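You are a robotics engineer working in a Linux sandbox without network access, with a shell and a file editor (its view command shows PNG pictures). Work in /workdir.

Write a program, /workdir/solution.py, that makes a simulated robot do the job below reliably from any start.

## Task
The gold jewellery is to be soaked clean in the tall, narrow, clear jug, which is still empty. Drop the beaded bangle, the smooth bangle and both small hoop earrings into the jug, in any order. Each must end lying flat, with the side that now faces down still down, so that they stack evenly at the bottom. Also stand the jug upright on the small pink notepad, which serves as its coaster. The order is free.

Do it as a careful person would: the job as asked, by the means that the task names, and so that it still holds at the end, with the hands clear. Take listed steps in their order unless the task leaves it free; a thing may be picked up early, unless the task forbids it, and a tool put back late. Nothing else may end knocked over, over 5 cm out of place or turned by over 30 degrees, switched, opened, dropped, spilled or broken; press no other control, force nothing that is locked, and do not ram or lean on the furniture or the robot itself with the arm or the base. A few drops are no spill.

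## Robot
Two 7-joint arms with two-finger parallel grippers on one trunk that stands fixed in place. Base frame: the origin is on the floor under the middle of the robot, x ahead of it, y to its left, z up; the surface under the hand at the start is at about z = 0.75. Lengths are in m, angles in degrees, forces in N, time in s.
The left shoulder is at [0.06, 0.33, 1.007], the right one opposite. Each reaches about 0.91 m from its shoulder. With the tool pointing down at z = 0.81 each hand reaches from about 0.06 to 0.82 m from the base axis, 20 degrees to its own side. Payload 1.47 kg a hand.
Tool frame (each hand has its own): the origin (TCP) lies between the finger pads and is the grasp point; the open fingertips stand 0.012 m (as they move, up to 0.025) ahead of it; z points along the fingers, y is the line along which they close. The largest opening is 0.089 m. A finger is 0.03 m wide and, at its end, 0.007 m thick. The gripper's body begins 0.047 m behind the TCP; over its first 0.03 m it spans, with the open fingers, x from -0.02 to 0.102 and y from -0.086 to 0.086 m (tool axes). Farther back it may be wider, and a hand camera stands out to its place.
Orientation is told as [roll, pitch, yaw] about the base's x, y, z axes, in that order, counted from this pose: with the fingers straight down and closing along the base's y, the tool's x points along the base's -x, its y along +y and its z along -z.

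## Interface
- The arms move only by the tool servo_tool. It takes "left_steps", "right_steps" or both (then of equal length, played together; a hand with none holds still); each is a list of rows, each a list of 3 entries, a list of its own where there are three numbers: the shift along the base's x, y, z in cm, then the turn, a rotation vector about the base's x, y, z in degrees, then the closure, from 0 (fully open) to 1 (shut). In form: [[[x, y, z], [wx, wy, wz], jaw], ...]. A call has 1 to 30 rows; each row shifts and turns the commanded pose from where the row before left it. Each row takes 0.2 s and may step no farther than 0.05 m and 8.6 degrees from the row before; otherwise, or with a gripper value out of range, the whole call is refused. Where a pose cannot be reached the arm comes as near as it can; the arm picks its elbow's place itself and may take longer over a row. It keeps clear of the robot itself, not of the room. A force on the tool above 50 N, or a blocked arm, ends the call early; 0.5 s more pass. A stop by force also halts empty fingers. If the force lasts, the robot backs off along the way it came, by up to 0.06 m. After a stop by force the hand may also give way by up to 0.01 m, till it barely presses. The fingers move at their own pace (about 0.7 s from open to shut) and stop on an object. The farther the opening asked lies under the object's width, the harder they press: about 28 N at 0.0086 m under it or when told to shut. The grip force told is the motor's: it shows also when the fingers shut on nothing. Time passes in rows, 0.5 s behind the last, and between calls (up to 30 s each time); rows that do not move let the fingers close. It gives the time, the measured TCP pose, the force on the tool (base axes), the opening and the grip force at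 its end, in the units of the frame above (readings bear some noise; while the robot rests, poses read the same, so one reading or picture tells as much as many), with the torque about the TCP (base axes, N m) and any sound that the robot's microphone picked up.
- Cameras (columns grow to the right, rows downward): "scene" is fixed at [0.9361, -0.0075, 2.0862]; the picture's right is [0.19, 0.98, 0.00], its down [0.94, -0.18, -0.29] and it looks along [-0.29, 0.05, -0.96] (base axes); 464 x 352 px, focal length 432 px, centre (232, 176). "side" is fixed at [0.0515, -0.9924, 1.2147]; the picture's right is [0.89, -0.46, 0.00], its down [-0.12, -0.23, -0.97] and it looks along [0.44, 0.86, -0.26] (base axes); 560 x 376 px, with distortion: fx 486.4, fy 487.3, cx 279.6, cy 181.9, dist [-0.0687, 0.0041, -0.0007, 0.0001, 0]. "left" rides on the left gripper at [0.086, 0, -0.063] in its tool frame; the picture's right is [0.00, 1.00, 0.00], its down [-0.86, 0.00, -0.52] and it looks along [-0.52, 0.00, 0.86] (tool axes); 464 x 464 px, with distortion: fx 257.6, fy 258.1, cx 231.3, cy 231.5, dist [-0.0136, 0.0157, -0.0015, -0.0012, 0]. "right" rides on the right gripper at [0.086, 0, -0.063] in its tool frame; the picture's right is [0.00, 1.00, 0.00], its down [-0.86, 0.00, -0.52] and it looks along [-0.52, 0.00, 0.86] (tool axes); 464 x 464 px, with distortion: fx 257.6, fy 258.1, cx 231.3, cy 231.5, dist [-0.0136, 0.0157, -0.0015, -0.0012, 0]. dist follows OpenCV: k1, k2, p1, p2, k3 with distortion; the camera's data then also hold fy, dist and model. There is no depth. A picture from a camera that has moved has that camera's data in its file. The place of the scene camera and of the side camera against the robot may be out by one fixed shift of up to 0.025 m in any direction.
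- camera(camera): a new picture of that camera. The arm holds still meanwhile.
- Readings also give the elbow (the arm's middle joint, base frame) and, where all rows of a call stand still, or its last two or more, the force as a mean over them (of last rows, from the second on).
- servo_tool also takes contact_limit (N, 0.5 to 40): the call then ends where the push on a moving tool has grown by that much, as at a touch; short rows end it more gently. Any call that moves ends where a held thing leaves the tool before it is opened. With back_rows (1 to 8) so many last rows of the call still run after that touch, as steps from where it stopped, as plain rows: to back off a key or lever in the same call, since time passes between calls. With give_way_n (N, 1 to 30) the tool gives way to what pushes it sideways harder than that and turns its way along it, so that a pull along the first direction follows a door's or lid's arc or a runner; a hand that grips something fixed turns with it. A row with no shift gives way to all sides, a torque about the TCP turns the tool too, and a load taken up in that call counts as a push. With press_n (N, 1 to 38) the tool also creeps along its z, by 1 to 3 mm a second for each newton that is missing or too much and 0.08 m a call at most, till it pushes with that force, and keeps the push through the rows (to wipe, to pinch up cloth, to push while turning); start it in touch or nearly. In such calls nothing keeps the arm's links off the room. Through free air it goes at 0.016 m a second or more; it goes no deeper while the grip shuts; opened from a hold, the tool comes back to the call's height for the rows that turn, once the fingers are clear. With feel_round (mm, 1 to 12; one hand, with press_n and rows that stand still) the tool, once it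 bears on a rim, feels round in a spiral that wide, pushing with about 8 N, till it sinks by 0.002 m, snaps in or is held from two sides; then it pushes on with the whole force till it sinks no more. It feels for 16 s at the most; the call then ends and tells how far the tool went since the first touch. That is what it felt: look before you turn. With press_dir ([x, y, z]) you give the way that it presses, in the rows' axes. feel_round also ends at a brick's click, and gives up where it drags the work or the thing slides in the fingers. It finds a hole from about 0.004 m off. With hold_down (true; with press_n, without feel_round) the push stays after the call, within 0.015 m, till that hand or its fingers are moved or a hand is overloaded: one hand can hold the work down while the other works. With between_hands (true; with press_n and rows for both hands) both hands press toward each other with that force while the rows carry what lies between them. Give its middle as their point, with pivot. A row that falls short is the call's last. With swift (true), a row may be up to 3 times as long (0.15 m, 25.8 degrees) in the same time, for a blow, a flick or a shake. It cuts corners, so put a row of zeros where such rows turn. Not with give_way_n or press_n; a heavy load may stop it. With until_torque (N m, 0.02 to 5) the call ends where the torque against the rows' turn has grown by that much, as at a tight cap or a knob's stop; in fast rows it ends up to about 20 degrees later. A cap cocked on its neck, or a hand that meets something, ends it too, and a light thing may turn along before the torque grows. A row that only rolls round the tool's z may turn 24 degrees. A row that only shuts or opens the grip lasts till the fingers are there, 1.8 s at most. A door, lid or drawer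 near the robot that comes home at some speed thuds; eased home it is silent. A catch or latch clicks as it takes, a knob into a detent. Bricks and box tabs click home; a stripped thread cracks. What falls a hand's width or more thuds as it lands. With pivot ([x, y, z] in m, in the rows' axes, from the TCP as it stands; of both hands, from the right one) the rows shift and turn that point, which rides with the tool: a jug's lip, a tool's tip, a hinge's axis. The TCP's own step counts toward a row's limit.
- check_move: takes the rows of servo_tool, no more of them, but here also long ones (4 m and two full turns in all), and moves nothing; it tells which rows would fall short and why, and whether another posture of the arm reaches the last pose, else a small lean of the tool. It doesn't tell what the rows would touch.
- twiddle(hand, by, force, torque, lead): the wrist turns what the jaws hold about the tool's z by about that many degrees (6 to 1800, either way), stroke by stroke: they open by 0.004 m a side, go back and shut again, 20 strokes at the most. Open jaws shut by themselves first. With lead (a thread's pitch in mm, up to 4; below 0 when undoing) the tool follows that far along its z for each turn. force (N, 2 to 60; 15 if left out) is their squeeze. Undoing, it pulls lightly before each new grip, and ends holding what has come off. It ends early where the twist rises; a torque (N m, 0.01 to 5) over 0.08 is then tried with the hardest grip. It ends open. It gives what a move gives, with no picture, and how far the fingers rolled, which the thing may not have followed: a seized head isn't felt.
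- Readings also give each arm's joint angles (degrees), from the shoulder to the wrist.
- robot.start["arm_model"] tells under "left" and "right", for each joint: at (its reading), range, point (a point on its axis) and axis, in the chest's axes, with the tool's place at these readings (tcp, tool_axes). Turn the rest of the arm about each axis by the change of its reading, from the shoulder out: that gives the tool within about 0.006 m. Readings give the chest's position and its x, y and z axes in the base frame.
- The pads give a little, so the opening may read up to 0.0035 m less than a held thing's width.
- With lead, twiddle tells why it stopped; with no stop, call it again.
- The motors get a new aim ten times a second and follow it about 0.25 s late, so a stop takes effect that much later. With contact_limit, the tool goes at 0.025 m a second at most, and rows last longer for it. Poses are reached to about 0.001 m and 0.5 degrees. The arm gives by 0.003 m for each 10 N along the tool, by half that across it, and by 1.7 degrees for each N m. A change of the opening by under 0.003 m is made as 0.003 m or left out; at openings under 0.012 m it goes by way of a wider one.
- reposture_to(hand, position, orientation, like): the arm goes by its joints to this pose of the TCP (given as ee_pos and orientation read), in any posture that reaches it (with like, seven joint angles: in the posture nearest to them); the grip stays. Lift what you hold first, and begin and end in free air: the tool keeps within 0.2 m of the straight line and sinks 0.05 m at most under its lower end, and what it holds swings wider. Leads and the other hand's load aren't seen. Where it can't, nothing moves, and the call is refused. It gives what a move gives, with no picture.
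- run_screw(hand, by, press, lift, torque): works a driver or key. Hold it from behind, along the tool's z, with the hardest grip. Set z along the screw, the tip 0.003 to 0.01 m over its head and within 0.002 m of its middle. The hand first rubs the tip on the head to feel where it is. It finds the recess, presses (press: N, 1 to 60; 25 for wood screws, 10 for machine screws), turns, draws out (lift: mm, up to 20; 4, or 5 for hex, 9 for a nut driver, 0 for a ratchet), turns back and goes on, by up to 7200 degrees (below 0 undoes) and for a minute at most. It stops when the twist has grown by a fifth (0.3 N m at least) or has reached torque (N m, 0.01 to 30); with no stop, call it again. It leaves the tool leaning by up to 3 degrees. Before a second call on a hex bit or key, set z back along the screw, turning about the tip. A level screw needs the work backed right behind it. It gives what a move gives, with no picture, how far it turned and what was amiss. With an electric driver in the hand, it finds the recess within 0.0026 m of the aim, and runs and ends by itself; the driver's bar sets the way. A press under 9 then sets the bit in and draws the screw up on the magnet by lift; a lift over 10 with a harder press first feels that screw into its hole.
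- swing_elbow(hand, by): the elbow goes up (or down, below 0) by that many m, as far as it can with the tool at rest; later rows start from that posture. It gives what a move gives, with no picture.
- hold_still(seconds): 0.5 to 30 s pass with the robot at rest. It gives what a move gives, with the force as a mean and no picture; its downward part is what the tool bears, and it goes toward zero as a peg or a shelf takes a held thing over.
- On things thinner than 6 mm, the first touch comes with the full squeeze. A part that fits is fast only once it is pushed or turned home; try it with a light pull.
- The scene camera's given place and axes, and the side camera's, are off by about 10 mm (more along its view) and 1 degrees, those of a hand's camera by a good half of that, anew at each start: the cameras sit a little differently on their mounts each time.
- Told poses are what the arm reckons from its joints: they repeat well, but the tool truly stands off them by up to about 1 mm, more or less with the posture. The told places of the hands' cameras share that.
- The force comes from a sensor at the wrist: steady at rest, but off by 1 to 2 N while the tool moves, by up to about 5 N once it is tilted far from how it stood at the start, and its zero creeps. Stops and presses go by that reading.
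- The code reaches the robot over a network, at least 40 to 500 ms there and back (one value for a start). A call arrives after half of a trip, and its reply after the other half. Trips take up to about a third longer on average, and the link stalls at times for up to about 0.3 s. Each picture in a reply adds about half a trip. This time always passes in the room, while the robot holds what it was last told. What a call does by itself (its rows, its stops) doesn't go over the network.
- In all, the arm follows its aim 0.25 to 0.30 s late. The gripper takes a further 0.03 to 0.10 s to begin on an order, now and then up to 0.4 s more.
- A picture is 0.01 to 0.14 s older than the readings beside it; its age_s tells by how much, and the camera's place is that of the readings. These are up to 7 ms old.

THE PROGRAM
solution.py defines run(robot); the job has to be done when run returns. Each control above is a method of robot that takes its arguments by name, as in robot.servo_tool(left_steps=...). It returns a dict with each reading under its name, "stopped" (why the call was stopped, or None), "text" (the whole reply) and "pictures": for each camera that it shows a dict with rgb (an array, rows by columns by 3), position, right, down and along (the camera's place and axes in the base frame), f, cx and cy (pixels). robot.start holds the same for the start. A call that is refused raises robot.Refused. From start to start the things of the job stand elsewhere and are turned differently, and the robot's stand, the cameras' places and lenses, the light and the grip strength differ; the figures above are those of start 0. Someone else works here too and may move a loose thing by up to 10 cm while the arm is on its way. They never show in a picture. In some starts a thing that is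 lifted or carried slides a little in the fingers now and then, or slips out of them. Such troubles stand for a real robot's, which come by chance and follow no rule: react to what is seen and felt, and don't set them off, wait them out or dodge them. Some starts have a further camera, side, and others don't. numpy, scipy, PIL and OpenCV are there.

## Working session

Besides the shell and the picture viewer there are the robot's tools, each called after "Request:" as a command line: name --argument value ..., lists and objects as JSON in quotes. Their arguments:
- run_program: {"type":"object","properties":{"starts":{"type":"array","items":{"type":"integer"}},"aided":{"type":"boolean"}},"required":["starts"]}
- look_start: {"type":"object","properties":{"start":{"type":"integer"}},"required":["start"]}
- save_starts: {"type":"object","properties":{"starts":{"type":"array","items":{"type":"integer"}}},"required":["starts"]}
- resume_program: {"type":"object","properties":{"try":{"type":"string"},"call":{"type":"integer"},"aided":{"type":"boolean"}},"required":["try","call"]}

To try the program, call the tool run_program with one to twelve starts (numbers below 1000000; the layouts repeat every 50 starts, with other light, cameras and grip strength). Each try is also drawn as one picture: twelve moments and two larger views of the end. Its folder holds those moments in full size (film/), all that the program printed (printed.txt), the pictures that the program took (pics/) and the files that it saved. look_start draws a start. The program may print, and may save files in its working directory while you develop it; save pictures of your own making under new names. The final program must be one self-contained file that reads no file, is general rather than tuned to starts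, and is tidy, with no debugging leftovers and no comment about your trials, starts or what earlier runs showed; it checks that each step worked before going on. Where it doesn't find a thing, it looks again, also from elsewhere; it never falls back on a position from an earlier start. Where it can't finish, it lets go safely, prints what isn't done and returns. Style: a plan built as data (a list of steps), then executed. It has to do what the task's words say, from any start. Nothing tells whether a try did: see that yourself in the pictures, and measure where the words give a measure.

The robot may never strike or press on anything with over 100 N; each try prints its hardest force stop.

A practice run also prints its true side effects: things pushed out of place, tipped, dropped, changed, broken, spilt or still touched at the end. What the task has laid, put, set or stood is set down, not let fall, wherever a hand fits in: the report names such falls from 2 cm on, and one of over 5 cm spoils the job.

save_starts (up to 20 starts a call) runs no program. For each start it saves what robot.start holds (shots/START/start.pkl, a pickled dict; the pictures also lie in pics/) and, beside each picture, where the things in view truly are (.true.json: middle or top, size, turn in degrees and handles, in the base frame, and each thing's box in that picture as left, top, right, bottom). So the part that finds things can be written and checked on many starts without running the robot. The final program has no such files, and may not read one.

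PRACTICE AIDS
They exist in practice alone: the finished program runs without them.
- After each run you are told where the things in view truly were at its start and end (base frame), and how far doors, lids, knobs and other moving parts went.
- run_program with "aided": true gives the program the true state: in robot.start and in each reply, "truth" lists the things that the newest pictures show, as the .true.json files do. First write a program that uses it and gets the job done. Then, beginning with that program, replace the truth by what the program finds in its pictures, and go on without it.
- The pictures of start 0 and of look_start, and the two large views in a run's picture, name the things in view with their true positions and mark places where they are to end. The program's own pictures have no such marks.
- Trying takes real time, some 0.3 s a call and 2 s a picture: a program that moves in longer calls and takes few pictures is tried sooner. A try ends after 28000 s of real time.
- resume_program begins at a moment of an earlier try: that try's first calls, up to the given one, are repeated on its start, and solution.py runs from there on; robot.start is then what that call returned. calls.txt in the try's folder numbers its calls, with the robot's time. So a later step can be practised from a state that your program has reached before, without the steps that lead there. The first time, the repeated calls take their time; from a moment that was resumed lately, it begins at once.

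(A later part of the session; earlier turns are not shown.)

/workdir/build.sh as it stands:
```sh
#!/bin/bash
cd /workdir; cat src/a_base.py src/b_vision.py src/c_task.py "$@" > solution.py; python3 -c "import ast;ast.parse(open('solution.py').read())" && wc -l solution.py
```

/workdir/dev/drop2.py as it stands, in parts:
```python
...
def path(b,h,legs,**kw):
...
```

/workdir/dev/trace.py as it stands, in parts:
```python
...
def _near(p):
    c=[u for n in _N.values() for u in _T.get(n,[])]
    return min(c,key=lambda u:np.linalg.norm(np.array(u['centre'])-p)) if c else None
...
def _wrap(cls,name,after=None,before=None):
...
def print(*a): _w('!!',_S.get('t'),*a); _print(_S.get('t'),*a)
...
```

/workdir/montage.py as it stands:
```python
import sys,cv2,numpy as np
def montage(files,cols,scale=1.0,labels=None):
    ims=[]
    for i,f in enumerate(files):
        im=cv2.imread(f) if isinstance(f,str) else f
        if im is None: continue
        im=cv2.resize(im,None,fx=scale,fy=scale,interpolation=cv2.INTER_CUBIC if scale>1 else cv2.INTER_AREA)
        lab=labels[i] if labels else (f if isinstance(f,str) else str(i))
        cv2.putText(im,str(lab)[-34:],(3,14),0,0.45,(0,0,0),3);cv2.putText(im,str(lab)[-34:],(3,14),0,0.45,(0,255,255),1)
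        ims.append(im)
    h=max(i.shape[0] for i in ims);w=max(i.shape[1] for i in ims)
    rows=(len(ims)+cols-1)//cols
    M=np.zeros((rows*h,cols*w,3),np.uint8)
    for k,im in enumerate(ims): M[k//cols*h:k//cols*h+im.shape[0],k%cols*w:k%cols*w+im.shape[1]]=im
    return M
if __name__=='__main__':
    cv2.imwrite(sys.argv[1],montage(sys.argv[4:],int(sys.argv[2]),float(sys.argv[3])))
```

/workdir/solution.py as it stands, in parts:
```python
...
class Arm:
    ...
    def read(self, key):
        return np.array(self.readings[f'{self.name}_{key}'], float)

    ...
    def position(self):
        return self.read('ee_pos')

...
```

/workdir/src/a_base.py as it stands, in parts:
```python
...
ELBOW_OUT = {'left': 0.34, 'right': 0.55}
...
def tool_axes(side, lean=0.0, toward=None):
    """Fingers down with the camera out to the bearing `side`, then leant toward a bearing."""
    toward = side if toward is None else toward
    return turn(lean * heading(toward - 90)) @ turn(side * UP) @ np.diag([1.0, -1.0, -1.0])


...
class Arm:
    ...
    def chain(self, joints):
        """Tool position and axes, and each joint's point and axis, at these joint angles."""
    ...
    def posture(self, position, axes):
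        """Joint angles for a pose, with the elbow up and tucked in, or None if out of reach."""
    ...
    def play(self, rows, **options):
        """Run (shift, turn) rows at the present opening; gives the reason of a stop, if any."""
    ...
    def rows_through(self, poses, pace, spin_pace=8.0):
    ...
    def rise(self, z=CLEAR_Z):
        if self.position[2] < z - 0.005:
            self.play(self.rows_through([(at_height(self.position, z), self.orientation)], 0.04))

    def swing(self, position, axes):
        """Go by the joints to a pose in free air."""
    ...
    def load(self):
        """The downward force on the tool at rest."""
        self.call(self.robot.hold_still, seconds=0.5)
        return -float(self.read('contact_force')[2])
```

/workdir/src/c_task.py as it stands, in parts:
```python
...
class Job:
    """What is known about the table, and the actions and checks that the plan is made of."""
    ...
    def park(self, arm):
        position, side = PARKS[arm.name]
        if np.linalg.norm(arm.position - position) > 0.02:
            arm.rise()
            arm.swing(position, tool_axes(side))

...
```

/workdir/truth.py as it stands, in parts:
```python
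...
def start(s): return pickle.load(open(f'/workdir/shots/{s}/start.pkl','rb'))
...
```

View /workdir/runs/047_start184/film.png

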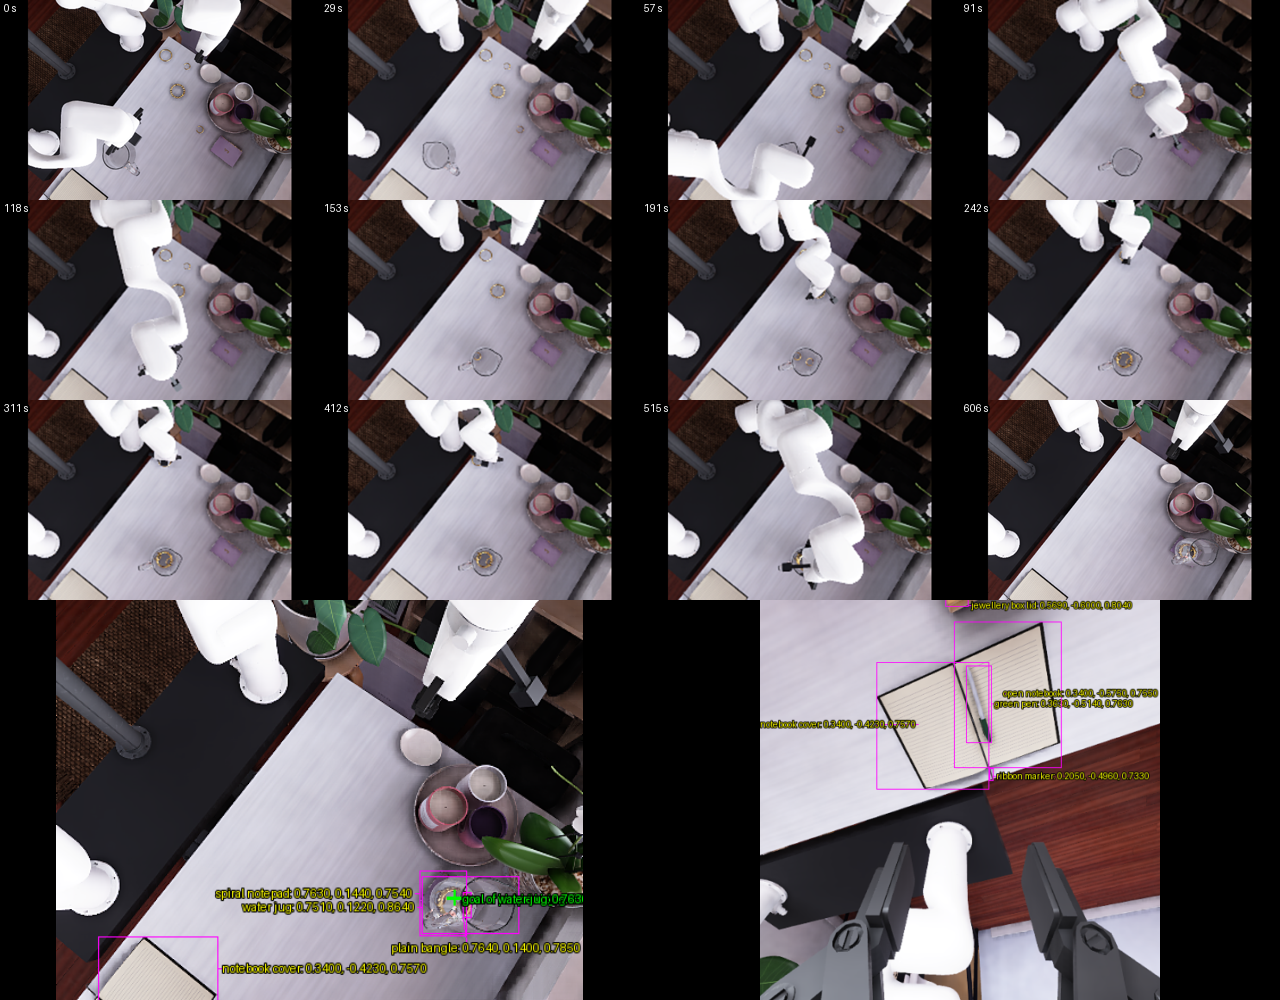

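```bash
cd /workdir && awk '$2>228 && $2<500 {printf "%s:%s:%s  ",$1,$2,substr($4,1,4)}' runs/047_start184/calls.txt; echo; ls runs/047_start184/pics | grep png | tr '\n' ' '; cat dev/trace.py | head -80
```

```text
114:229.5:serv  115:229.8:came  116:231.7:serv  117:234.8:serv  118:235.9:serv  119:237.7:serv  120:238.8:serv  121:240.4:serv  122:241.7:serv  123:243.7:serv  124:245.9:serv  125:247.2:serv  126:248.5:serv  127:249.7:serv  128:251.7:serv  129:254.2:serv  130:258.4:repo  131:258.7:came  132:260.5:serv  133:262.4:repo  134:262.7:came  135:269.1:repo  136:269.4:came  137:277.6:repo  138:278.0:came  139:284.5:repo  140:284.8:came  141:291.1:serv  142:294.6:repo  143:295.7:serv  144:295.9:came  145:298.4:serv  146:302.9:serv  147:303.2:came  148:305.2:serv  149:308.5:serv  150:309.5:serv  151:311.3:serv  152:313.2:serv  153:314.6:serv  154:316.4:serv  155:317.4:serv  156:318.5:serv  157:320.6:serv  158:321.8:serv  159:323.0:serv  160:323.3:came  161:325.4:serv  162:326.6:serv  163:329.0:serv  164:332.6:repo  165:332.9:came  166:334.9:serv  167:336.8:repo  168:337.1:came  169:343.1:repo  170:343.4:came  171:351.1:repo  172:351.4:came  173:359.2:repo  174:359.4:came  175:365.9:serv  176:369.1:repo  177:370.2:serv  178:370.5:came  179:373.2:serv  180:377.8:serv  181:378.1:came  182:380.4:serv  183:383.8:serv  184:384.9:serv  185:386.7:serv  186:388.3:serv  187:389.6:serv  188:391.4:serv  189:393.1:serv  190:394.3:serv  191:396.3:serv  192:397.5:serv  193:400.1:serv  194:401.3:serv  195:402.6:serv  196:403.8:serv  197:405.1:serv  198:406.3:serv  199:407.5:serv  200:408.6:serv  201:409.8:serv  202:411.0:serv  203:412.3:serv  204:413.6:serv  205:414.8:serv  206:416.1:serv  207:417.3:serv  208:418.5:serv  209:419.8:serv  210:421.0:serv  211:422.2:serv  212:423.4:serv  213:424.5:serv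  214:425.7:serv  215:426.0:came  216:428.5:serv  217:429.8:serv  218:432.3:serv  219:435.6:repo  220:435.9:came  221:438.2:serv  222:440.1:repo  223:440.4:came  224:447.0:repo  225:447.3:came  226:454.9:repo  227:455.2:came  228:462.6:repo  229:462.9:came  230:472.2:serv  231:476.0:repo  232:477.1:serv  233:477.4:came  234:480.3:serv  235:484.7:serv  236:485.0:came  237:487.6:serv  238:491.1:serv  239:492.1:serv  240:493.9:serv  241:495.0:serv  242:496.7:serv  243:497.9:serv  244:499.9:serv  
000_left.png 000_right.png 000_scene.png 000_side.png 005_left.png 008_left.png 011_left.png 015_right.png 021_right.png 038_right.png 043_left.png 048_left.png 052_left.png 064_left.png 068_left.png 070_left.png 075_left.png 080_left.png 084_left.png 093_left.png 097_left.png 099_left.png 104_left.png 109_left.png 112_left.png 124_left.png 128_left.png 130_left.png 134_left.png 139_left.png 143_left.png 161_left.png 164_left.png 166_left.png 169_left.png 171_left.png 176_left.png 179_left.png 193_left.png 199_left.png 202_left.png 204_left.png 207_left.png 209_left.png 214_left.png 217_left.png 253_left.png 259_left.png 262_left.png 264_left.png 266_left.png 269_left.png 273_left.png 276_left.png 292_left.png 296_left.png 298_left.png 302_left.png 306_right.png 309_right.png 313_right.png 322_right.png 325_right.png 329_right.png 332_right.png 335_right.png 342_right.png 
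# ---- development trace (not part of the final program)
import pickle, time as _time
_LOG=[]; _T={}; _S={'elbow':0,'t':0}; _CAP=700
class _Cap(Exception): pass
def _truth(rd):
    t=rd.get('truth')
    if t is None: return
    t=t['things'] if isinstance(t,dict) else t
    for n in {u['name'] for u in t}:
        new=[u for u in t if u['name']==n]
        if n in ('spiral notepad','trinket dish') and n in _T and apart(new[0]['centre'],_T[n][0]['centre'])>.004: _w('   MOVED',n,_S['t'],_mm(np.array(new[0]['centre'])-_T[n][0]['centre']))
        _T[n]=new
_N={EARRING:'hoop earring',SMOOTH:'plain bangle',BEADED:'beaded bangle'}
def _near(p):
    c=[u for n in _N.values() for u in _T.get(n,[])]
    return min(c,key=lambda u:np.linalg.norm(np.array(u['centre'])-p)) if c else None
def _jug():
    if 'water jug' not in _T: return None
    j=_T['water jug'][0]; return np.array([*j['centre'][:2],RIM_Z])-.024*heading(j['yaw']),j['yaw'],j['tilt']
def _mm(v): return ','.join(f'{x*1000:.0f}' for x in v)
def _w(*a): _LOG.append(' '.join(map(str,a))); open('trace.txt','w').write('\n'.join(_LOG)+'\n')
def _wrap(cls,name,after=None,before=None):
    f=getattr(cls,name)
    def g(self,*a,**k):
        if before: before(self,*a,**k)
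        r=f(self,*a,**k)
        if after: after(self,r,*a,**k)
        return r
    setattr(cls,name,g)
    for st in PLAN:
        if st.action is f: st.action=g
        if st.check is f: st.check=g
def _note(arm,reply,control,**k):
    if 'time' in reply: _S['t']=reply['time']
    _truth(reply)
    if 'time' not in reply: return
    r=reply['stopped']
    _S['elbow']=max(_S['elbow'],reply['left_elbow'][1] if reply['time']>12 else 0)
    if r and 'changed by' not in r and not('left the tool' in r and arm.position[2]<.79 and arm.opening>arm.width-.0005): _w('   stop',reply['time'],arm.name,r[:70],arm.position)
    if 'heard' in reply.get('text','') and arm.opening<OPEN: _w('   heard',reply['time'],reply['text'][reply['text'].index('heard'):][:30].split('\n')[0],arm.position)
    if reply['time']>_CAP: raise _Cap()
_wrap(Arm,'call',_note)
_PICS=[]
def _look(c,v,arm):
    _PICS.append(dict(time=_S['t'],arm=arm.name,pos=arm.position,axes=arm.orientation,w=arm.width,mount=v.mount.copy(),truth=dict(_T),eye=np.array(v.picture['position']))); pickle.dump(_PICS,open('looks.pkl','wb'))
_wrap(Cameras,'look',_look)
def _survey(j,r):
    _w('survey t',_S['t'],'views',len(j.free.sights),[f"{p.kind.name[0]}{len(p.sightings)}({_mm((p.centre-_near(p.centre)['centre'])[:2]) if _near(p.centre) else p.centre.round(2)})" for p in j.pieces],'jug',j.jug and j.jug.centre[:2].round(3),j.jug and j.jug.facing and round(j.jug.facing),'pad',j.pad and j.pad.centre[:2].round(3))
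_wrap(Job,'survey',_survey)
_wrap(Job,'move_by_rim',lambda j,r,arm,poses:_w('rim',arm.name,'t',_S['t'],poses[0][0].round(2),poses[-1][0].round(2),len(poses)))
def _insp(j,v,arm,*a):
    t=_jug()
    _w('  jug',arm.name,j.jug.centre[:2].round(3),*(('err',_mm((j.jug.centre-t[0])[:2]),round(wrap(j.jug.facing-t[1]))) if t else ()),f'q{j.jug.quality:.2f} gold {gold_area(v,j.jug)*1e6:.0f}')
_wrap(Job,'inspect_jug',_insp)
def _pick(j,piece,pick):
    _S['pk']=(piece,pick)
    _w('pick',piece.kind.name,piece.centre[:2].round(3),pick.arm.name,f'side {bearing(pick.axes[:,0]):.0f} lean {np.degrees(np.arcsin(pick.axes[2,0])):.0f} cost {j.pick_cost(piece,pick,j.free.intrusion(j.flat_things()+[(j.jug.centre,.075)])):.3f} t',_S['t'])
_wrap(Job,'reach_for',before=_pick)
def _sight(j,r,arm,piece):
    v,s=r; t=_near(piece.centre)
    _w('  sight',*(('ba',_mm((piece.centre-t['centre'])[:2]),'seen',_mm((s.centre-t['centre'])[:2]),round(wrap(s.facing-t['yaw'])) if piece.kind is EARRING else '','tilt',t['tilt']) if t else ()),s.kind.name[:2],f'q{s.quality:.2f}')
_wrap(Job,'sight_piece',_sight)
def _gl0(j,piece,pick): _S['g']=[]
def _jaws(arm,w,o):
    if 'g' in _S and (o<w-.0003 or arm.read('finger_force')>.6): _S['g'].append(f"{w*1000:.1f}/{float(arm.read('finger_force')):.1f}")
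_wrap(Arm,'jaws',_jaws)
_wrap(Job,'grip_lightly',lambda j,r,p,k:_w('  grip',*_S.pop('g'),'z',k.arm.position[2],'Fz',k.arm.read('contact_force')[2]),_gl0)
def _held(j,r,arm,piece,grip,most=0):
    t=_near(r[1]); jg=_jug()
    _w('  held t',_S['t'],f"F {float(arm.read('finger_force')):.1f} off",_mm((r[1]-arm.position-arm.orientation@grip)@arm.orientation),*(('err',_mm(r[1]-t['centre']),'true tilt',t['tilt'],'from jug',_mm((np.array(t['centre'])-jg[0])) if jg else '') if t else ()))
_wrap(Job,'see_held',_held)
def _inside():
    jg=_jug()
    if not jg: return ''
    return ' '.join(f"{n[0]}({_mm((np.array(t['centre'])-jg[0])[:2])},{(t['centre'][2]-.758)*1000:.0f})t{t['tilt']}" for n in _N.values() for t in _T.get(n,[]) if apart(t['centre'],jg[0])<.06)
_wrap(Job,'dropped',lambda j,r,k:_w('dropped',r,'t',_S['t'],_inside(),'seen',_mm((turn(j.jug.facing*UP)@j.landed[k])[:2]) if k in j.landed and j.jug and j.jug.facing is not None else '',f'beads {j.beads:.3f}'))
_wrap(Job,'grip_handle',lambda j,r,arm,g,a:_w('handle w',arm.width,'off',_mm(arm.position-g),'F',arm.read('finger_force'),'unloaded',r))
def _load(arm,r):
    if arm.opening==.045: _w('  unloaded',r)
```

```bash
cd /workdir/runs/047_start184/pics && python3 /workdir/montage.py /workdir/m.png 3 0.9 139_left.png 143_left.png 176_left.png 179_left.png 193_left.png 214_left.png 217_left.png 253_left.png 292_left.png
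```

```text
(no output)
```

View /workdir/m.png

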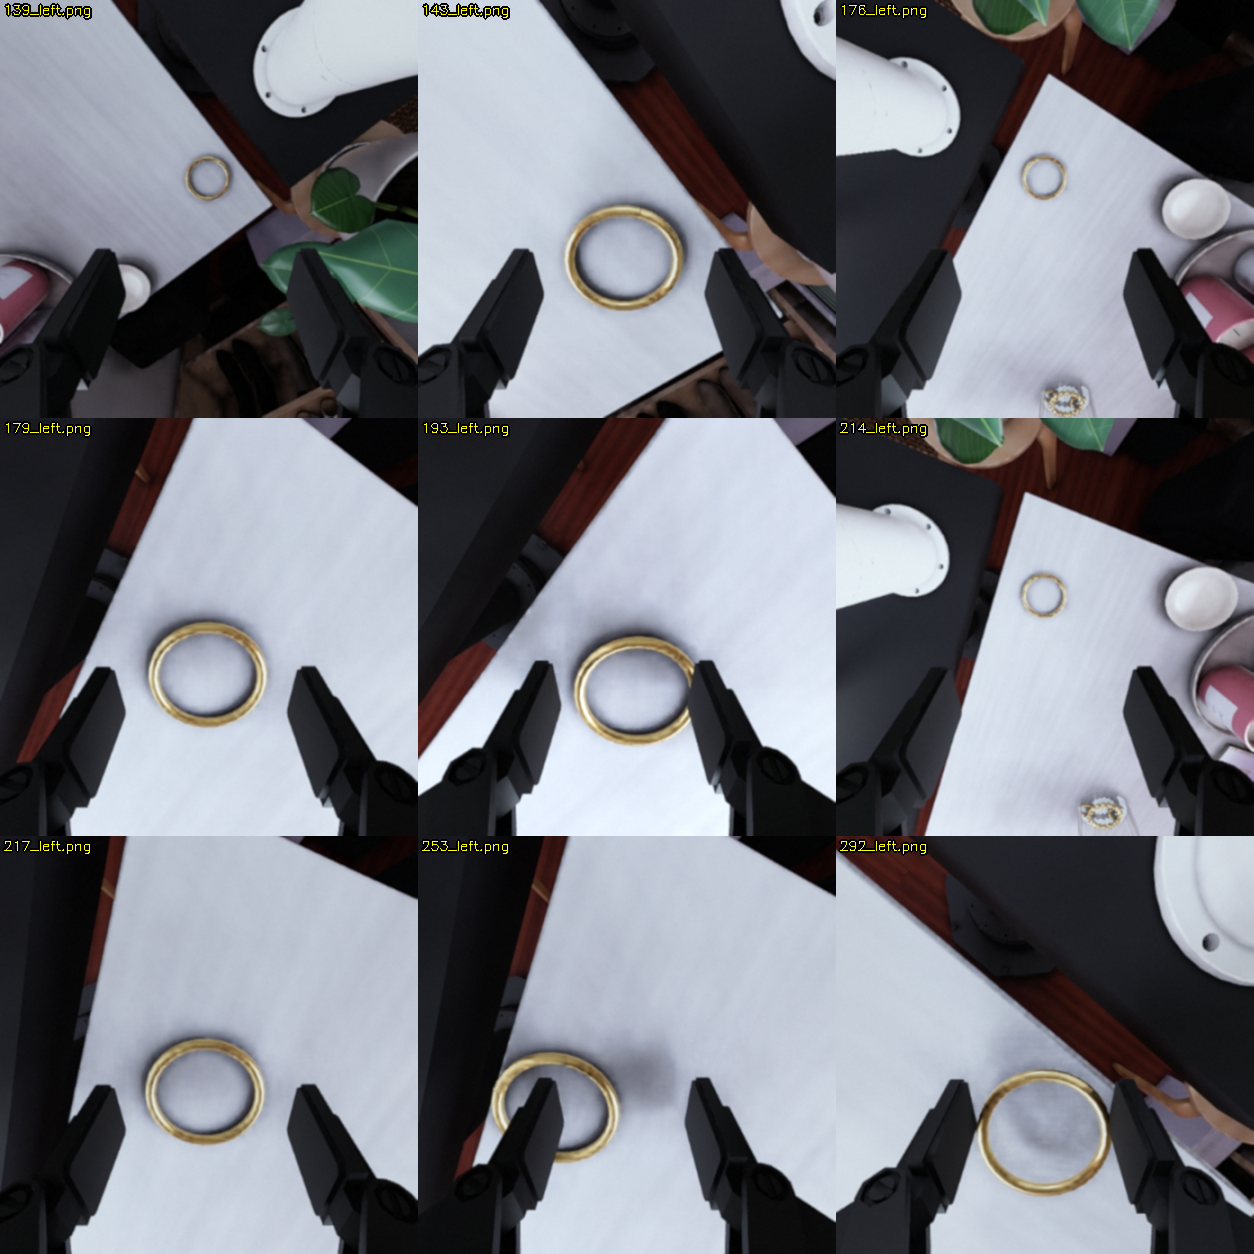

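```bash
cd /workdir && cp solution.py dev/final_v1.py && sed -n 80,140p dev/trace.py && cat >> dev/trace.py <<'E'
def _full(arm,reply,control,**k):
    if 'time' not in reply: return
    t=_near(arm.position)
    with open('full.txt','a') as f:
        f.write(f"{reply['time']:.1f} {arm.name[0]} {getattr(control,'__name__','')[:5]} p {arm.position.round(4)} o {arm.read('orientation')} ask {arm.opening*1000:.1f} w {arm.width*1000:.1f} ff {float(arm.read('finger_force')):.1f} F {arm.read('contact_force')} T {arm.read('ft_torque')} near {t and t['centre']} {t and t['tilt']} {(reply['stopped'] or '')[:50]}\n")
_wrap(Arm,'call',_full)
E
./build.sh dev/trace.py; ls -d runs/*start{34,84,134}
```

```text
    if arm.opening==.045: _w('  unloaded',r)
    if arm.name=='right' and arm.opening==0:
        j=_T.get('water jug',[{}])[0]
        _w(f"  load t {_S['t']} {r:.1f} w {arm.width*1000:.1f} tq",(arm.read('ft_torque')@arm.orientation).round(2),'true tilt',j.get('tilt'),j.get('centre'))
_wrap(Arm,'load',_load)
def _feel(arm,r,*a,**k):
    if arm.name=='right' and arm.opening==0: _w('  down',r,arm.position[2])
    elif r and 'pk' in _S and arm is _S['pk'][1].arm and arm.position[2]<.9: _w('  touch',_mm((arm.position-_S['pk'][1].ground(_S['pk'][0]))*10),'/10 F',arm.read('contact_force'),'tq',arm.read('ft_torque'))
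_wrap(Arm,'feel_to',_feel)
def _along(arm,r,poses,limit,*a):
    if limit==4.5 and r:
        j=_T.get('water jug',[{}])[0]; _w('  carry stop',_S['t'],arm.position,arm.read('contact_force'),arm.read('ft_torque'),arm.width,j.get('tilt'),j.get('centre'),arm.readings['stopped'][:80])
_wrap(Arm,'feel_along',_along)
def _stands(j,r):
    jg=_jug(); _w('stands',r,'t',_S['t'],'floor',j.jug_floor,*(('jug-pad',_mm((jg[0]-_T['spiral notepad'][0]['centre'])[:2]),'tilt',jg[2]) if jg and 'spiral notepad' in _T else ()),_inside())
_wrap(Job,'stands_on_pad',_stands)
def _watch(j,view):
    t=_jug(); a=find_jug(view,j.jug.centre,.11,z=j.rim_z); b=fit_rim(view,j.jug)
    if view.pose()[0][2]<1.3 and apart(view.pose()[0],j.jug.centre)<.16 or (t and apart(t[0],j.jug.centre)>.01): _w('  watch',_S['t'],'true',t and _mm((t[0]-j.jug.centre)[:2]),'find',a and (_mm((a.centre-j.jug.centre)[:2]),round(a.quality,2)),'rim',None if b is None else _mm((b-j.jug.centre)[:2]))
_wrap(Job,'watch_jug',before=_watch)
_run=run; _print=print
def print(*a): _w('!!',_S.get('t'),*a); _print(_S.get('t'),*a)
def run(robot):
    _truth(robot.start)
    try: _run(robot)
    except _Cap: print('CAP')
    _w('elbow',_S['elbow'],'cpu',round(_time.process_time()))
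    if 'truth' in robot.start: _print([l for l in _LOG if l.startswith('stands')][-1:])
1480 solution.py
runs/027_start34
runs/031_start34
runs/036_start34
runs/045_start134ls: cannot access 'runs/*start84': No such file or directory
```

Request:
run_program --starts '[184,234]' --aided true

```text
start 184: the program ran to its end; ended at 464 s after 230 calls; force stops 1, the hardest at 50 N; side effects: none; picture: runs/048_start184/film.png
truly, at the start (base frame, m): beaded bangle middle [0.413, 0.246, 0.755], turned -19.0 degrees; jug top [0.388, -0.148, 0.758], turned -7.0 degrees; plain bangle middle [0.254, 0.365, 0.753], turned -146.0 degrees; hoop earring middle [0.609, 0.155, 0.752], turned -165.0 degrees; hoop earring middle [0.377, 0.382, 0.752], turned -137.0 degrees; water jug middle [0.412, -0.151, 0.855], turned -7.0 degrees; spiral notepad middle [0.763, 0.144, 0.754], turned 178.0 degrees; trinket dish middle [0.493, 0.415, 0.759], turned 0.0 degrees; scented candle middle [0.618, 0.297, 0.806], turned -40.0 degrees; scented candle middle [0.662, 0.392, 0.806], turned 0.0 degrees; round tray middle [0.675, 0.338, 0.757], turned 0.0 degrees; scented candle middle [0.715, 0.318, 0.8], turned -75.0 degrees
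truly, at the end (base frame, m): beaded bangle middle [0.765, 0.142, 0.777], turned -14.0 degrees; jug top [0.765, 0.143, 0.767], turned -121.0 degrees; plain bangle middle [0.765, 0.144, 0.785], turned -170.0 degrees; hoop earring middle [0.735, 0.131, 0.769], turned -167.0 degrees; hoop earring middle [0.792, 0.153, 0.769], turned 19.0 degrees; water jug middle [0.753, 0.122, 0.864], turned -121.0 degrees; spiral notepad middle [0.763, 0.144, 0.754], turned 178.0 degrees; green pen middle [0.363, -0.514, 0.763], turned -1.0 degrees; notebook cover middle [0.34, -0.423, 0.757], turned to 0.0 degrees (shut 178.0, open 0.0); open notebook middle [0.34, -0.575, 0.755], turned 0.0 degrees; jewellery box lid middle [0.569, -0.6, 0.804], turned to -0.0 degrees (shut 0.0, open 105.0); ribbon marker middle [0.205, -0.496, 0.733]
truly, parts that move: notebook cover turns from 178 (shut) to 0 (open) degrees: 0 at the start, 0 to 0 on the way, 0 at the end; jewellery box lid turns from 0 (shut) to 105 (open) degrees: -0 at the start, -0 to -0 on the way, -0 at the end
51.9 bring the jug within reach: the rim was missed
295.2 drop the smooth bangle into the jug: the fingers missed the smooth bangle
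463.5 Done.
['stands True t 458.1 floor 0.759 jug-pad 2,-1 tilt 0 h(-30,-12,11)t0 h(27,10,11)t0 p(-0,1,27)t0 b(-0,-1,19)t0']

start 234: the program ran to its end; ended at 287 s after 173 calls; force stops 0; side effects: none; picture: runs/048_start234/film.png
truly, at the start (base frame, m): beaded bangle middle [0.413, 0.246, 0.755], turned -19.0 degrees; jug top [0.388, -0.148, 0.758], turned -7.0 degrees; plain bangle middle [0.254, 0.365, 0.753], turned -146.0 degrees; hoop earring middle [0.609, 0.155, 0.752], turned -165.0 degrees; hoop earring middle [0.377, 0.382, 0.752], turned -137.0 degrees; water jug middle [0.412, -0.151, 0.855], turned -7.0 degrees; spiral notepad middle [0.763, 0.144, 0.754], turned 178.0 degrees; trinket dish middle [0.493, 0.415, 0.759], turned 0.0 degrees; scented candle middle [0.618, 0.297, 0.806], turned -40.0 degrees; soft leather tie belt middle [0.657, -0.362, 0.768], its own corners [[0.644, -0.378, 0.779], [0.669, -0.347, 0.776], [0.662, -0.343, 0.754], [0.637, -0.373, 0.754]], 8% lying open; scented candle middle [0.662, 0.392, 0.806], turned 0.0 degrees; notebook cover middle [0.34, -0.423, 0.757], turned to 0.0 degrees (shut 178.0, open 0.0)
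truly, at the end (base frame, m): beaded bangle middle [0.765, 0.147, 0.777], turned -16.0 degrees; jug top [0.765, 0.147, 0.767], turned -121.0 degrees; plain bangle middle [0.781, 0.148, 0.785], turned -133.0 degrees; hoop earring middle [0.738, 0.141, 0.769], turned -162.0 degrees; hoop earring middle [0.798, 0.158, 0.769], turned 18.0 degrees; water jug middle [0.752, 0.127, 0.864], turned -121.0 degrees; spiral notepad middle [0.763, 0.144, 0.754], turned 178.0 degrees; green pen middle [0.363, -0.514, 0.763], turned -1.0 degrees; notebook cover middle [0.34, -0.423, 0.757], turned to 0.0 degrees (shut 178.0, open 0.0); open notebook middle [0.34, -0.575, 0.755], turned 0.0 degrees; ribbon marker middle [0.205, -0.496, 0.733]
truly, parts that move: notebook cover turns from 178 (shut) to 0 (open) degrees: 0 at the start, 0 to 0 on the way, 0 at the end; jewellery box lid turns from 0 (shut) to 105 (open) degrees: -0 at the start, -0 to -0 on the way, -0 at the end
286.5 Done.
['stands True t 283.1 floor 0.759 jug-pad 1,4 tilt 0 h(-26,-7,11)t0 h(34,10,11)t0 p(17,0,27)t10 b(1,-1,19)t0']
```

```bash
cd /workdir && awk '$1>262 && $1<297' runs/048_start184/full.txt | cut -c1-230; echo; grep -n -A14 "pick smooth" runs/048_start184/trace.txt | cut -c1-220; echo; grep -A14 "pick smooth" runs/048_start234/trace.txt | cut -c1-220
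```

```text
264.1 l call p [0.2491 0.3598 1.0248] o [-0.1 12.2 49.9] ask 88.9 w 88.9 ff 0.1 F [ 0.1 -0.1  0.4] T [0.   0.01 0.  ] near [0.254, 0.365, 0.753] 0 
265.3 l call p [0.2491 0.3595 1.025 ] o [-0.1 12.1 49.9] ask 78.0 w 77.8 ff 0.1 F [0.2 0.1 0.4] T [-0.02  0.04 -0.01] near [0.254, 0.365, 0.753] 0 
268.2 l call p [0.2502 0.3601 0.8792] o [-0.1 12.2 49.9] ask 78.0 w 77.8 ff 0.1 F [0.3 0.3 0.4] T [-0.05  0.04  0.  ] near [0.254, 0.365, 0.753] 0 
272.6 l call p [0.2499 0.36   0.7929] o [-0.1 12.2 49.9] ask 78.0 w 77.8 ff 0.2 F [-0.1  0.   0.3] T [-0.01 -0.01  0.  ] near [0.254, 0.365, 0.753] 0 
274.8 l call p [0.2499 0.3602 0.7884] o [ 0.3 11.6 50. ] ask 78.0 w 77.8 ff 0.0 F [ 0.1 -0.1  0.4] T [ 0.01  0.02 -0.01] near [0.254, 0.365, 0.753] 0 
278.0 l call p [0.2499 0.3602 0.7692] o [ 0.2 11.5 50. ] ask 78.0 w 77.8 ff 0.4 F [-0.3  0.6  1.3] T [-0.05 -0.06  0.02] near [0.254, 0.365, 0.753] 0 stopped in row 12 (left hand): the force on the to
279.1 l call p [0.2501 0.3602 0.771 ] o [-0.2 12.1 49.9] ask 78.0 w 77.8 ff 0.1 F [-0.2  0.2  0.1] T [-0.03 -0.02  0.  ] near [0.254, 0.365, 0.753] 0 
281.1 l call p [0.2514 0.3612 0.7738] o [-0.4 12.  50.3] ask 0.0 w 63.4 ff 27.9 F [-0.4  1.7  5. ] T [-0.04 -0.14  0.04] near [0.255, 0.365, 0.753] 1 
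282.1 l call p [0.2514 0.3612 0.7738] o [-0.4 12.1 50.3] ask 0.0 w 63.4 ff 27.7 F [-0.4  1.8  4.9] T [-0.05 -0.13  0.04] near [0.255, 0.365, 0.753] 1 
283.8 l call p [0.2512 0.3612 0.7738] o [-0.4 12.1 50.3] ask 76.0 w 76.0 ff 0.1 F [-0.1  0.2  0.1] T [-0.04  0.    0.  ] near [0.255, 0.365, 0.753] 0 
285.2 l call p [0.2504 0.3603 0.7715] o [-0.1 12.2 40.1] ask 76.0 w 76.0 ff 0.0 F [0.2 0.  0.1] T [-0.02  0.03 -0.01] near [0.255, 0.365, 0.753] 0 
287.0 l call p [0.2528 0.3621 0.776 ] o [-0.7 11.7 40.2] ask 0.0 w 62.6 ff 27.0 F [-1.1  1.2 12.5] T [-0.19 -0.31  0.  ] near [0.257, 0.363, 0.754] 3 
289.2 l call p [0.2526 0.3627 0.7759] o [-0.8 11.7 40.3] ask 76.0 w 76.0 ff 0.0 F [-0.4  0.1  0.2] T [-0.03 -0.05  0.01] near [0.267, 0.352, 0.753] 0 
290.5 l call p [0.2499 0.3607 0.7718] o [-0.2 12.  30.1] ask 76.0 w 76.0 ff 0.4 F [-0.1  0.4  0.8] T [-0.05  0.    0.  ] near [0.269, 0.349, 0.753] 0 
291.8 l call p [0.2527 0.3612 0.7775] o [ 0.  11.6 30.2] ask 0.0 w 20.9 ff 0.1 F [-0.1 -2.   5.3] T [-0.04 -0.07 -0.01] near [0.271, 0.345, 0.753] 0 stopped in row 1 (left hand): the force on the too
293.6 l call p [0.2536 0.3614 0.7781] o [-0.1 12.1 30.2] ask 0.0 w 6.1 ff 27.2 F [-0.4  0.4  1.3] T [-0.04 -0.01 -0.02] near [0.27, 0.338, 0.753] 1 stopped in row 2 (left hand): the force on the too
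295.2 l call p [0.2536 0.3614 0.7779] o [-0.1 12.1 30.2] ask 78.0 w 77.8 ff 0.0 F [-0.3  0.1  0.1] T [-0.02 -0.03  0.  ] near [0.27, 0.338, 0.753] 0 

48:pick smooth bangle [0.253 0.364] left side -130 lean 12 cost 0.655 t 254.9
49-  sight ba -1,-1 seen -1,-1  tilt 0 sm q1.00
50-  sight ba -1,-1 seen -1,-0  tilt 0 sm q1.00
51-  touch 5,0,4 /10 F [-0.3  0.6  1.3] tq [-0.05 -0.06  0.02]
52-   stop 291.8 left stopped in row 1 (left hand): the force on the tool passed its limit a [0.2527 0.3612 0.7775]
53-  touch 42,12,93 /10 F [-0.4  0.4  1.3] tq [-0.04 -0.01 -0.02]
54-!! 295.2 drop the smooth bangle into the jug: the fingers missed the smooth bangle
55-  jug left [ 0.551 -0.058] err -1,-0 0 q1.00 gold 3055
56-dropped False t 301.9 h(-31,-6,2)t0 h(28,8,2)t0 b(1,-0,10)t0 seen  beads 0.020
57-survey t 320.4 views 3 ['s3(-1,-0)', 'b1(-1,-2)'] jug [ 0.551 -0.058] -129 pad [0.762 0.14 ]
58-  jug left [ 0.551 -0.058] err -1,-1 1 q0.92 gold 3048
59:pick smooth bangle [0.269 0.338] left side -110 lean 12 cost 0.654 t 327.3
60-  sight ba -0,-0 seen -0,-0  tilt 0 sm q1.00
61-  sight ba -1,-0 seen -1,0  tilt 0 sm q1.00
62-  touch 3,-4,3 /10 F [0.1 0.3 0.8] tq [ 0.    0.   -0.01]
63-  grip 63.7/27.2 63.7/26.8 63.7/27.6 63.7/26.6 69.1/0.1 63.7/0.7 63.7/1.9 z 0.7733 Fz 0.2
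64-  held t 363.8 F 2.4 off 0,-0,0 err -0,-0,1 true tilt 1 from jug -282,395,-196
65-  held t 370.0 F 1.9 off 0,0,0 err -1,-1,0 true tilt 0 from jug 1,2,38
66-  held t 373.1 F 1.8 off 0,-0,0 err -1,-1,0 true tilt 0 from jug -0,-1,5
67-  held t 375.2 F 2.1 off 0,0,0 err -1,-1,0 true tilt 0 from jug -0,1,5
68-  jug left [ 0.551 -0.058] err -1,-0 0 q0.92 gold 3227
69-dropped True t 381.1 h(-31,-7,2)t0 h(28,8,2)t0 p(-0,2,18)t0 b(1,-0,10)t0 seen  beads 0.004
70-  jug right [ 0.551 -0.058] err -1,-0 1 q0.92 gold 3223
71-  watch 400.5 true 1,0 find ('-1,-1', np.float64(0.92)) rim -1,-1
72-handle w 0.0137 off 0,-1,-0 F 27.8 unloaded -0.2
73-  load t 414.8 8.7 w 13.3 tq [-0.02 -0.56 -0.  ] true tilt 0 [0.537, -0.074, 0.883]

pick smooth bangle [0.254 0.366] left side -120 lean 12 cost 0.659 t 173.7
  sight ba -0,1 seen -0,1  tilt 0 sm q1.00
  sight ba -0,1 seen -0,2  tilt 0 sm q1.00
  touch 11,-7,3 /10 F [-0.3 -0.2  0.7] tq [ 0.02 -0.01  0.01]
   stop 203.3 left stopped in row 1 (left hand): the held thing left the tool; the comman [0.2532 0.3616 0.773 ]
  grip 63.6/27.7 63.6/27.6 63.6/27.8 63.6/27.6 69.3/0.1 63.6/1.8 z 0.773 Fz 4.6
  held t 204.3 F 1.6 off 0,0,0 err 0,1,0 true tilt 0 from jug -297,421,-194
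  held t 209.8 F 1.4 off 0,0,0 err 0,1,1 true tilt 0 from jug 0,0,38
  held t 212.3 F 1.3 off 0,0,0 err 0,1,0 true tilt 0 from jug 1,-2,4
  jug left [ 0.55  -0.056] err 1,0 0 q1.00 gold 4044
dropped True t 217.6 h(-27,-3,2)t0 h(34,6,2)t0 p(16,-2,18)t8 b(0,-1,10)t0 seen  beads 0.032
  jug right [ 0.55  -0.056] err 1,0 0 q1.00 gold 4423
  watch 233.0 true -1,-0 find ('0,2', np.float64(0.94)) rim None
handle w 0.0132 off -0,-1,1 F 28.3 unloaded 0.8
  load t 244.7 9.4 w 13.2 tq [-0.05 -0.58 -0.  ] true tilt 1 [0.536, -0.073, 0.879]
```

```bash
cd /workdir && grep -h "^pick" runs/04[3-8]_*/trace.txt | awk '{k=$2; for(i=1;i<=NF;i++) if($i=="lean") l=$(i+1); c[k" "l]++} END{for(x in c) print x,c[x]}' | sort; grep "^pick smooth" runs/0[34][0-9]_*/trace.txt | grep -v "lean 0 " | grep -v "lean -0 " | cut -c1-130 | tail -20; cat dev/p2.py | head -40; python3 - <<'E'
import pickle
s=pickle.load(open('shots/34/start.pkl','rb'))
print(s['arm_model']['left']['range'])
E
```

```text
beaded 0 55
hoop 0 103
hoop 32 3
hoop 42 1
smooth 0 43
smooth 12 6
smooth 6 3
runs/031_start1/trace.txt:pick smooth bangle [0.286 0.372] left side -30 lean -10 cost 0.182 t 98.3
runs/031_start34/trace.txt:pick smooth bangle [0.253 0.365] left side -15 lean -20 cost 0.295 t 311.7
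runs/031_start34/trace.txt:pick smooth bangle [0.259 0.391] left side -0 lean -10 cost 0.276 t 371.2
runs/031_start34/trace.txt:pick smooth bangle [0.259 0.391] left side -0 lean -10 cost 0.277 t 422.0
runs/036_start34/trace.txt:pick smooth bangle [0.253 0.365] left side 170 lean 12 cost 1.253 t 124.5
runs/037_start7/trace.txt:pick smooth bangle [0.266 0.338] left side 120 lean 12 cost 0.654 t 196.2
runs/037_start7/trace.txt:pick smooth bangle [0.248 0.316] left side 150 lean 12 cost 0.656 t 249.9
runs/038_start1/trace.txt:pick smooth bangle [0.286 0.372] left side -120 lean 6 cost 0.631 t 148.1
runs/043_start101/trace.txt:pick smooth bangle [0.289 0.368] left side -80 lean 6 cost 0.629 t 174.3
runs/043_start107/trace.txt:pick smooth bangle [0.267 0.337] left side 120 lean 12 cost 0.654 t 184.1
runs/044_start101/trace.txt:pick smooth bangle [0.289 0.368] left side -90 lean 6 cost 0.630 t 184.0
runs/045_start134/trace.txt:pick smooth bangle [0.254 0.366] left side -120 lean 12 cost 0.658 t 179.2
runs/046_start157/trace.txt:pick smooth bangle [0.264 0.339] left side -120 lean 12 cost 0.654 t 294.6
runs/046_start157/trace.txt:pick smooth bangle [0.28  0.323] left side -130 lean 6 cost 0.630 t 409.2
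runs/048_start184/trace.txt:pick smooth bangle [0.253 0.364] left side -130 lean 12 cost 0.655 t 254.9
runs/048_start184/trace.txt:pick smooth bangle [0.269 0.338] left side -110 lean 12 cost 0.654 t 327.3
runs/048_start234/trace.txt:pick smooth bangle [0.254 0.366] left side -120 lean 12 cost 0.659 t 173.7
import sys,glob,time,pickle; sys.path[:0]=['/workdir','/workdir/dev']
from truth import things,start
exec(open('src/a_base.py').read()+open('src/b_vision.py').read()+open('src/c_task.py').read())
K={'hoop earring':EARRING,'plain bangle':SMOOTH,'beaded bangle':BEADED}
rng=np.random.default_rng(int(sys.argv[1]))
for s in range(40):
    class R: start=start(s)
    j=Job(R); T=things(s)
    j.free.intrusion=lambda h:(lambda p:np.zeros(p.shape[:-1]))
    j.pieces=[Thing(K[t['name']],np.array(t['centre']),t['yaw']) for t in T if t['name'] in K]
    t=[t for t in T if t['name']=='water jug'][0]; j.jug=Thing('jug',at_height(t['centre'],RIM_Z)-.024*heading(t['yaw']),t['yaw'])
    j.pad=Thing('pad',np.array([t for t in T if t['name']=='spiral notepad'][0]['centre']))
    if int(sys.argv[1]):
        th=[j.jug,j.jug,j.pad][rng.integers(3)]; th.centre=th.centre+.09*heading(rng.uniform(0,360)); j.jug.facing=rng.uniform(-180,180)
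    t=time.time(); h=j.jug_is_handy(); line=f'{s} {h} {j.jug.centre[:2].round(2)} {j.jug.facing:.0f} pad {j.pad.centre[:2].round(2)} R{apart(j.pad.centre,j.right.shoulder):.3f}'
    if not h:
        j.inspect_jug=lambda *a:None; j.free.add=lambda v:None; A=[]; j.move_by_rim=lambda arm,p:A.append(arm.name[0])
        try: j.stage_jug(); line+=f' {A}-> {j.jug.centre[:2].round(2)} {j.jug.facing:.0f} {time.time()-t:.1f}s {j.jug_is_handy()}'
        except StepFailed as e: line+=f' {e} {time.time()-t:.1f}s'
    line+=f' room {j.room_at_pieces(j.jug).min():.3f} '
    for p in j.pieces:
        k=j.plan_pick(p); setattr(k,'cost',j.pick_cost(p,k,j.free.intrusion(j.flat_things()+[(j.jug.centre,.075)]))) if k else 0
        if not k or k.cost>.07: line+=f'{p.kind.name[0]}{p.centre[:2].round(2)} '+(f'{k.arm.name[0]} {bearing(k.axes[:,0]):.0f}/{np.degrees(np.arcsin(k.axes[2,0])):.0f} c{k.cost:.2f}; ' if k else 'None ')
    print(line)
[[-175.0, 175.0], [-116.0, 118.0], [-175.0, 175.0], [-3.0, 181.0], [-175.0, 175.0], [-95.0, 178.0], [-175.0, 175.0]]
```

```bash
cd /workdir && cat > dev/p3.py <<'E'
import sys; sys.path[:0]=['/workdir','/workdir/dev']
from truth import things,start
exec(open('src/a_base.py').read()+open('src/b_vision.py').read()+open('src/c_task.py').read())
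class R: start=start(34)
j=Job(R); a=j.left
print(a.low,a.high,a.joints_at); print(a.points.round(3)); print(a.axes.round(2)); print(a.tcp)
for eo in (0.34,0.38,0.42,0.5):
    ELBOW_OUT['left']=eo
    for P in ((.254,.365),(.266,.338),(.286,.372)):
        out=[]
        for side in range(0,360,30):
            ax=tool_axes(side)
            r=[a.posture(np.array([*P,z]),ax) for z in (.767,.88,1.025)]
            out.append(''.join('-' if q is None else '+' for q in r))
        print(eo,P,out)
ELBOW_OUT['left']=.5
for z in (.767,.88,1.025):
    q=a.posture(np.array([.254,.365,z]),tool_axes(0)); print(z,None if q is None else (q.round(),a.chain(q)[2][3].round(3)))
    q=a.posture(np.array([.30,.365,z]),tool_axes(0)); print(z,None if q is None else (q.round(),a.chain(q)[2][3].round(3)))
E
python3 dev/p3.py
```

```text
[-169. -110. -169.   30. -169.  -89. -169.] [169. 112. 169. 175. 169. 172. 169.] [  53.81  -28.37  -41.72  127.1   -19.05   75.63 -159.39]
[[ 0.06   0.33   0.   ]
 [ 0.06   0.33   0.   ]
 [-0.022  0.442  0.258]
 [ 0.026  0.435  0.276]
 [ 0.363  0.336  0.262]
 [ 0.363  0.336  0.262]
 [ 0.434  0.309  0.166]]
[[ 0.    0.   -1.  ]
 [ 0.81  0.59  0.  ]
 [ 0.28 -0.38 -0.88]
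 [ 0.26  0.91 -0.32]
 [-0.91  0.34  0.25]
 [ 0.35  0.94  0.  ]
 [-0.    0.    1.  ]]
[0.4341 0.309  0.0157]
0.34 (0.254, 0.365) ['-++', '-++', '-++', '-++', '-++', '-++', '---', '-++', '-++', '-++', '-++', '-++']
0.34 (0.266, 0.338) ['-++', '-++', '-++', '-++', '-++', '-++', '---', '-++', '-++', '-++', '-++', '-++']
0.34 (0.286, 0.372) ['-++', '-++', '-++', '-++', '-++', '-++', '---', '-++', '-++', '-++', '-++', '-++']
0.38 (0.254, 0.365) ['-++', '-++', '-++', '-++', '-++', '-++', '---', '-++', '-++', '-++', '-++', '-++']
0.38 (0.266, 0.338) ['-++', '-++', '-++', '-++', '-++', '-++', '---', '-++', '-++', '-++', '-++', '-++']
0.38 (0.286, 0.372) ['-++', '-++', '-++', '-++', '-++', '-++', '---', '-++', '-++', '-++', '-++', '-++']
0.42 (0.254, 0.365) ['-++', '-++', '-++', '-++', '-++', '-++', '---', '-++', '-++', '-++', '-++', '-++']
0.42 (0.266, 0.338) ['-++', '-++', '-++', '-++', '-++', '-++', '---', '-++', '-++', '-++', '-++', '-++']
0.42 (0.286, 0.372) ['-++', '-++', '-++', '-++', '-++', '-++', '---', '-++', '-++', '-++', '-++', '-++']
0.5 (0.254, 0.365) ['-++', '-++', '-++', '-++', '-++', '-++', '---', '-++', '-++', '-++', '-++', '-++']
0.5 (0.266, 0.338) ['-++', '-++', '-++', '-++', '-++', '-++', '---', '-++', '-++', '-++', '-++', '-++']
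0.5 (0.286, 0.372) ['-++', '-++', '-++', '-++', '-++', '-++', '---', '-++', '-++', '-++', '-++', '-++']
0.767 None
0.767 (array([ -8., -17.,   0., 175.,  -0.,  22.,  -8.]), array([0.027, 0.325, 1.303]))
0.88 (array([-10., -58.,  -0., 174.,  -0.,  64., -10.]), array([-0.157,  0.291,  1.206]))
0.88 (array([ -8., -42.,  -0., 167.,  -0.,  55.,  -8.]), array([-0.097,  0.307,  1.258]))
1.025 (array([-10., -59.,  -0., 150.,   0.,  88., -10.]), array([-0.16 ,  0.29 ,  1.204]))
1.025 (array([ -8., -48.,  -0., 146.,  -0.,  82.,  -8.]), array([-0.121,  0.304,  1.241]))
```

```bash
cd /workdir && cat > dev/exp_near.py <<'E'

def run(robot):
    job=Job(robot); a=job.left
    job.park(job.right)
    def show(tag): print(tag,a.position,a.read('orientation'),np.round(a.read('joint angles')),a.read('elbow'),(a.readings['stopped'] or '')[:60],round(a.readings['time'],1))
    for P,side,sw in (((.254,.365),-120,0),((.254,.365),0,0),((.245,.33),-90,0),((.23,.30),-90,0),((.24,.40),-90,0)):
        ax=tool_axes(side); a.rise()
        a.swing(np.array([*P,1.025]),ax); show('hover')
        for z in (.88,.83,.80,.775):
            a.play(a.rows_through([(np.array([*P,z]),ax)],.04 if z>.87 else .006)); show(f' z{z}')
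        a.play(a.rows_through([(np.array([*P,.88]),ax),(np.array([*P,1.025]),ax)],.045)); show(' up')
E
./build.sh dev/exp_near.py
```

```text
1378 solution.py
```

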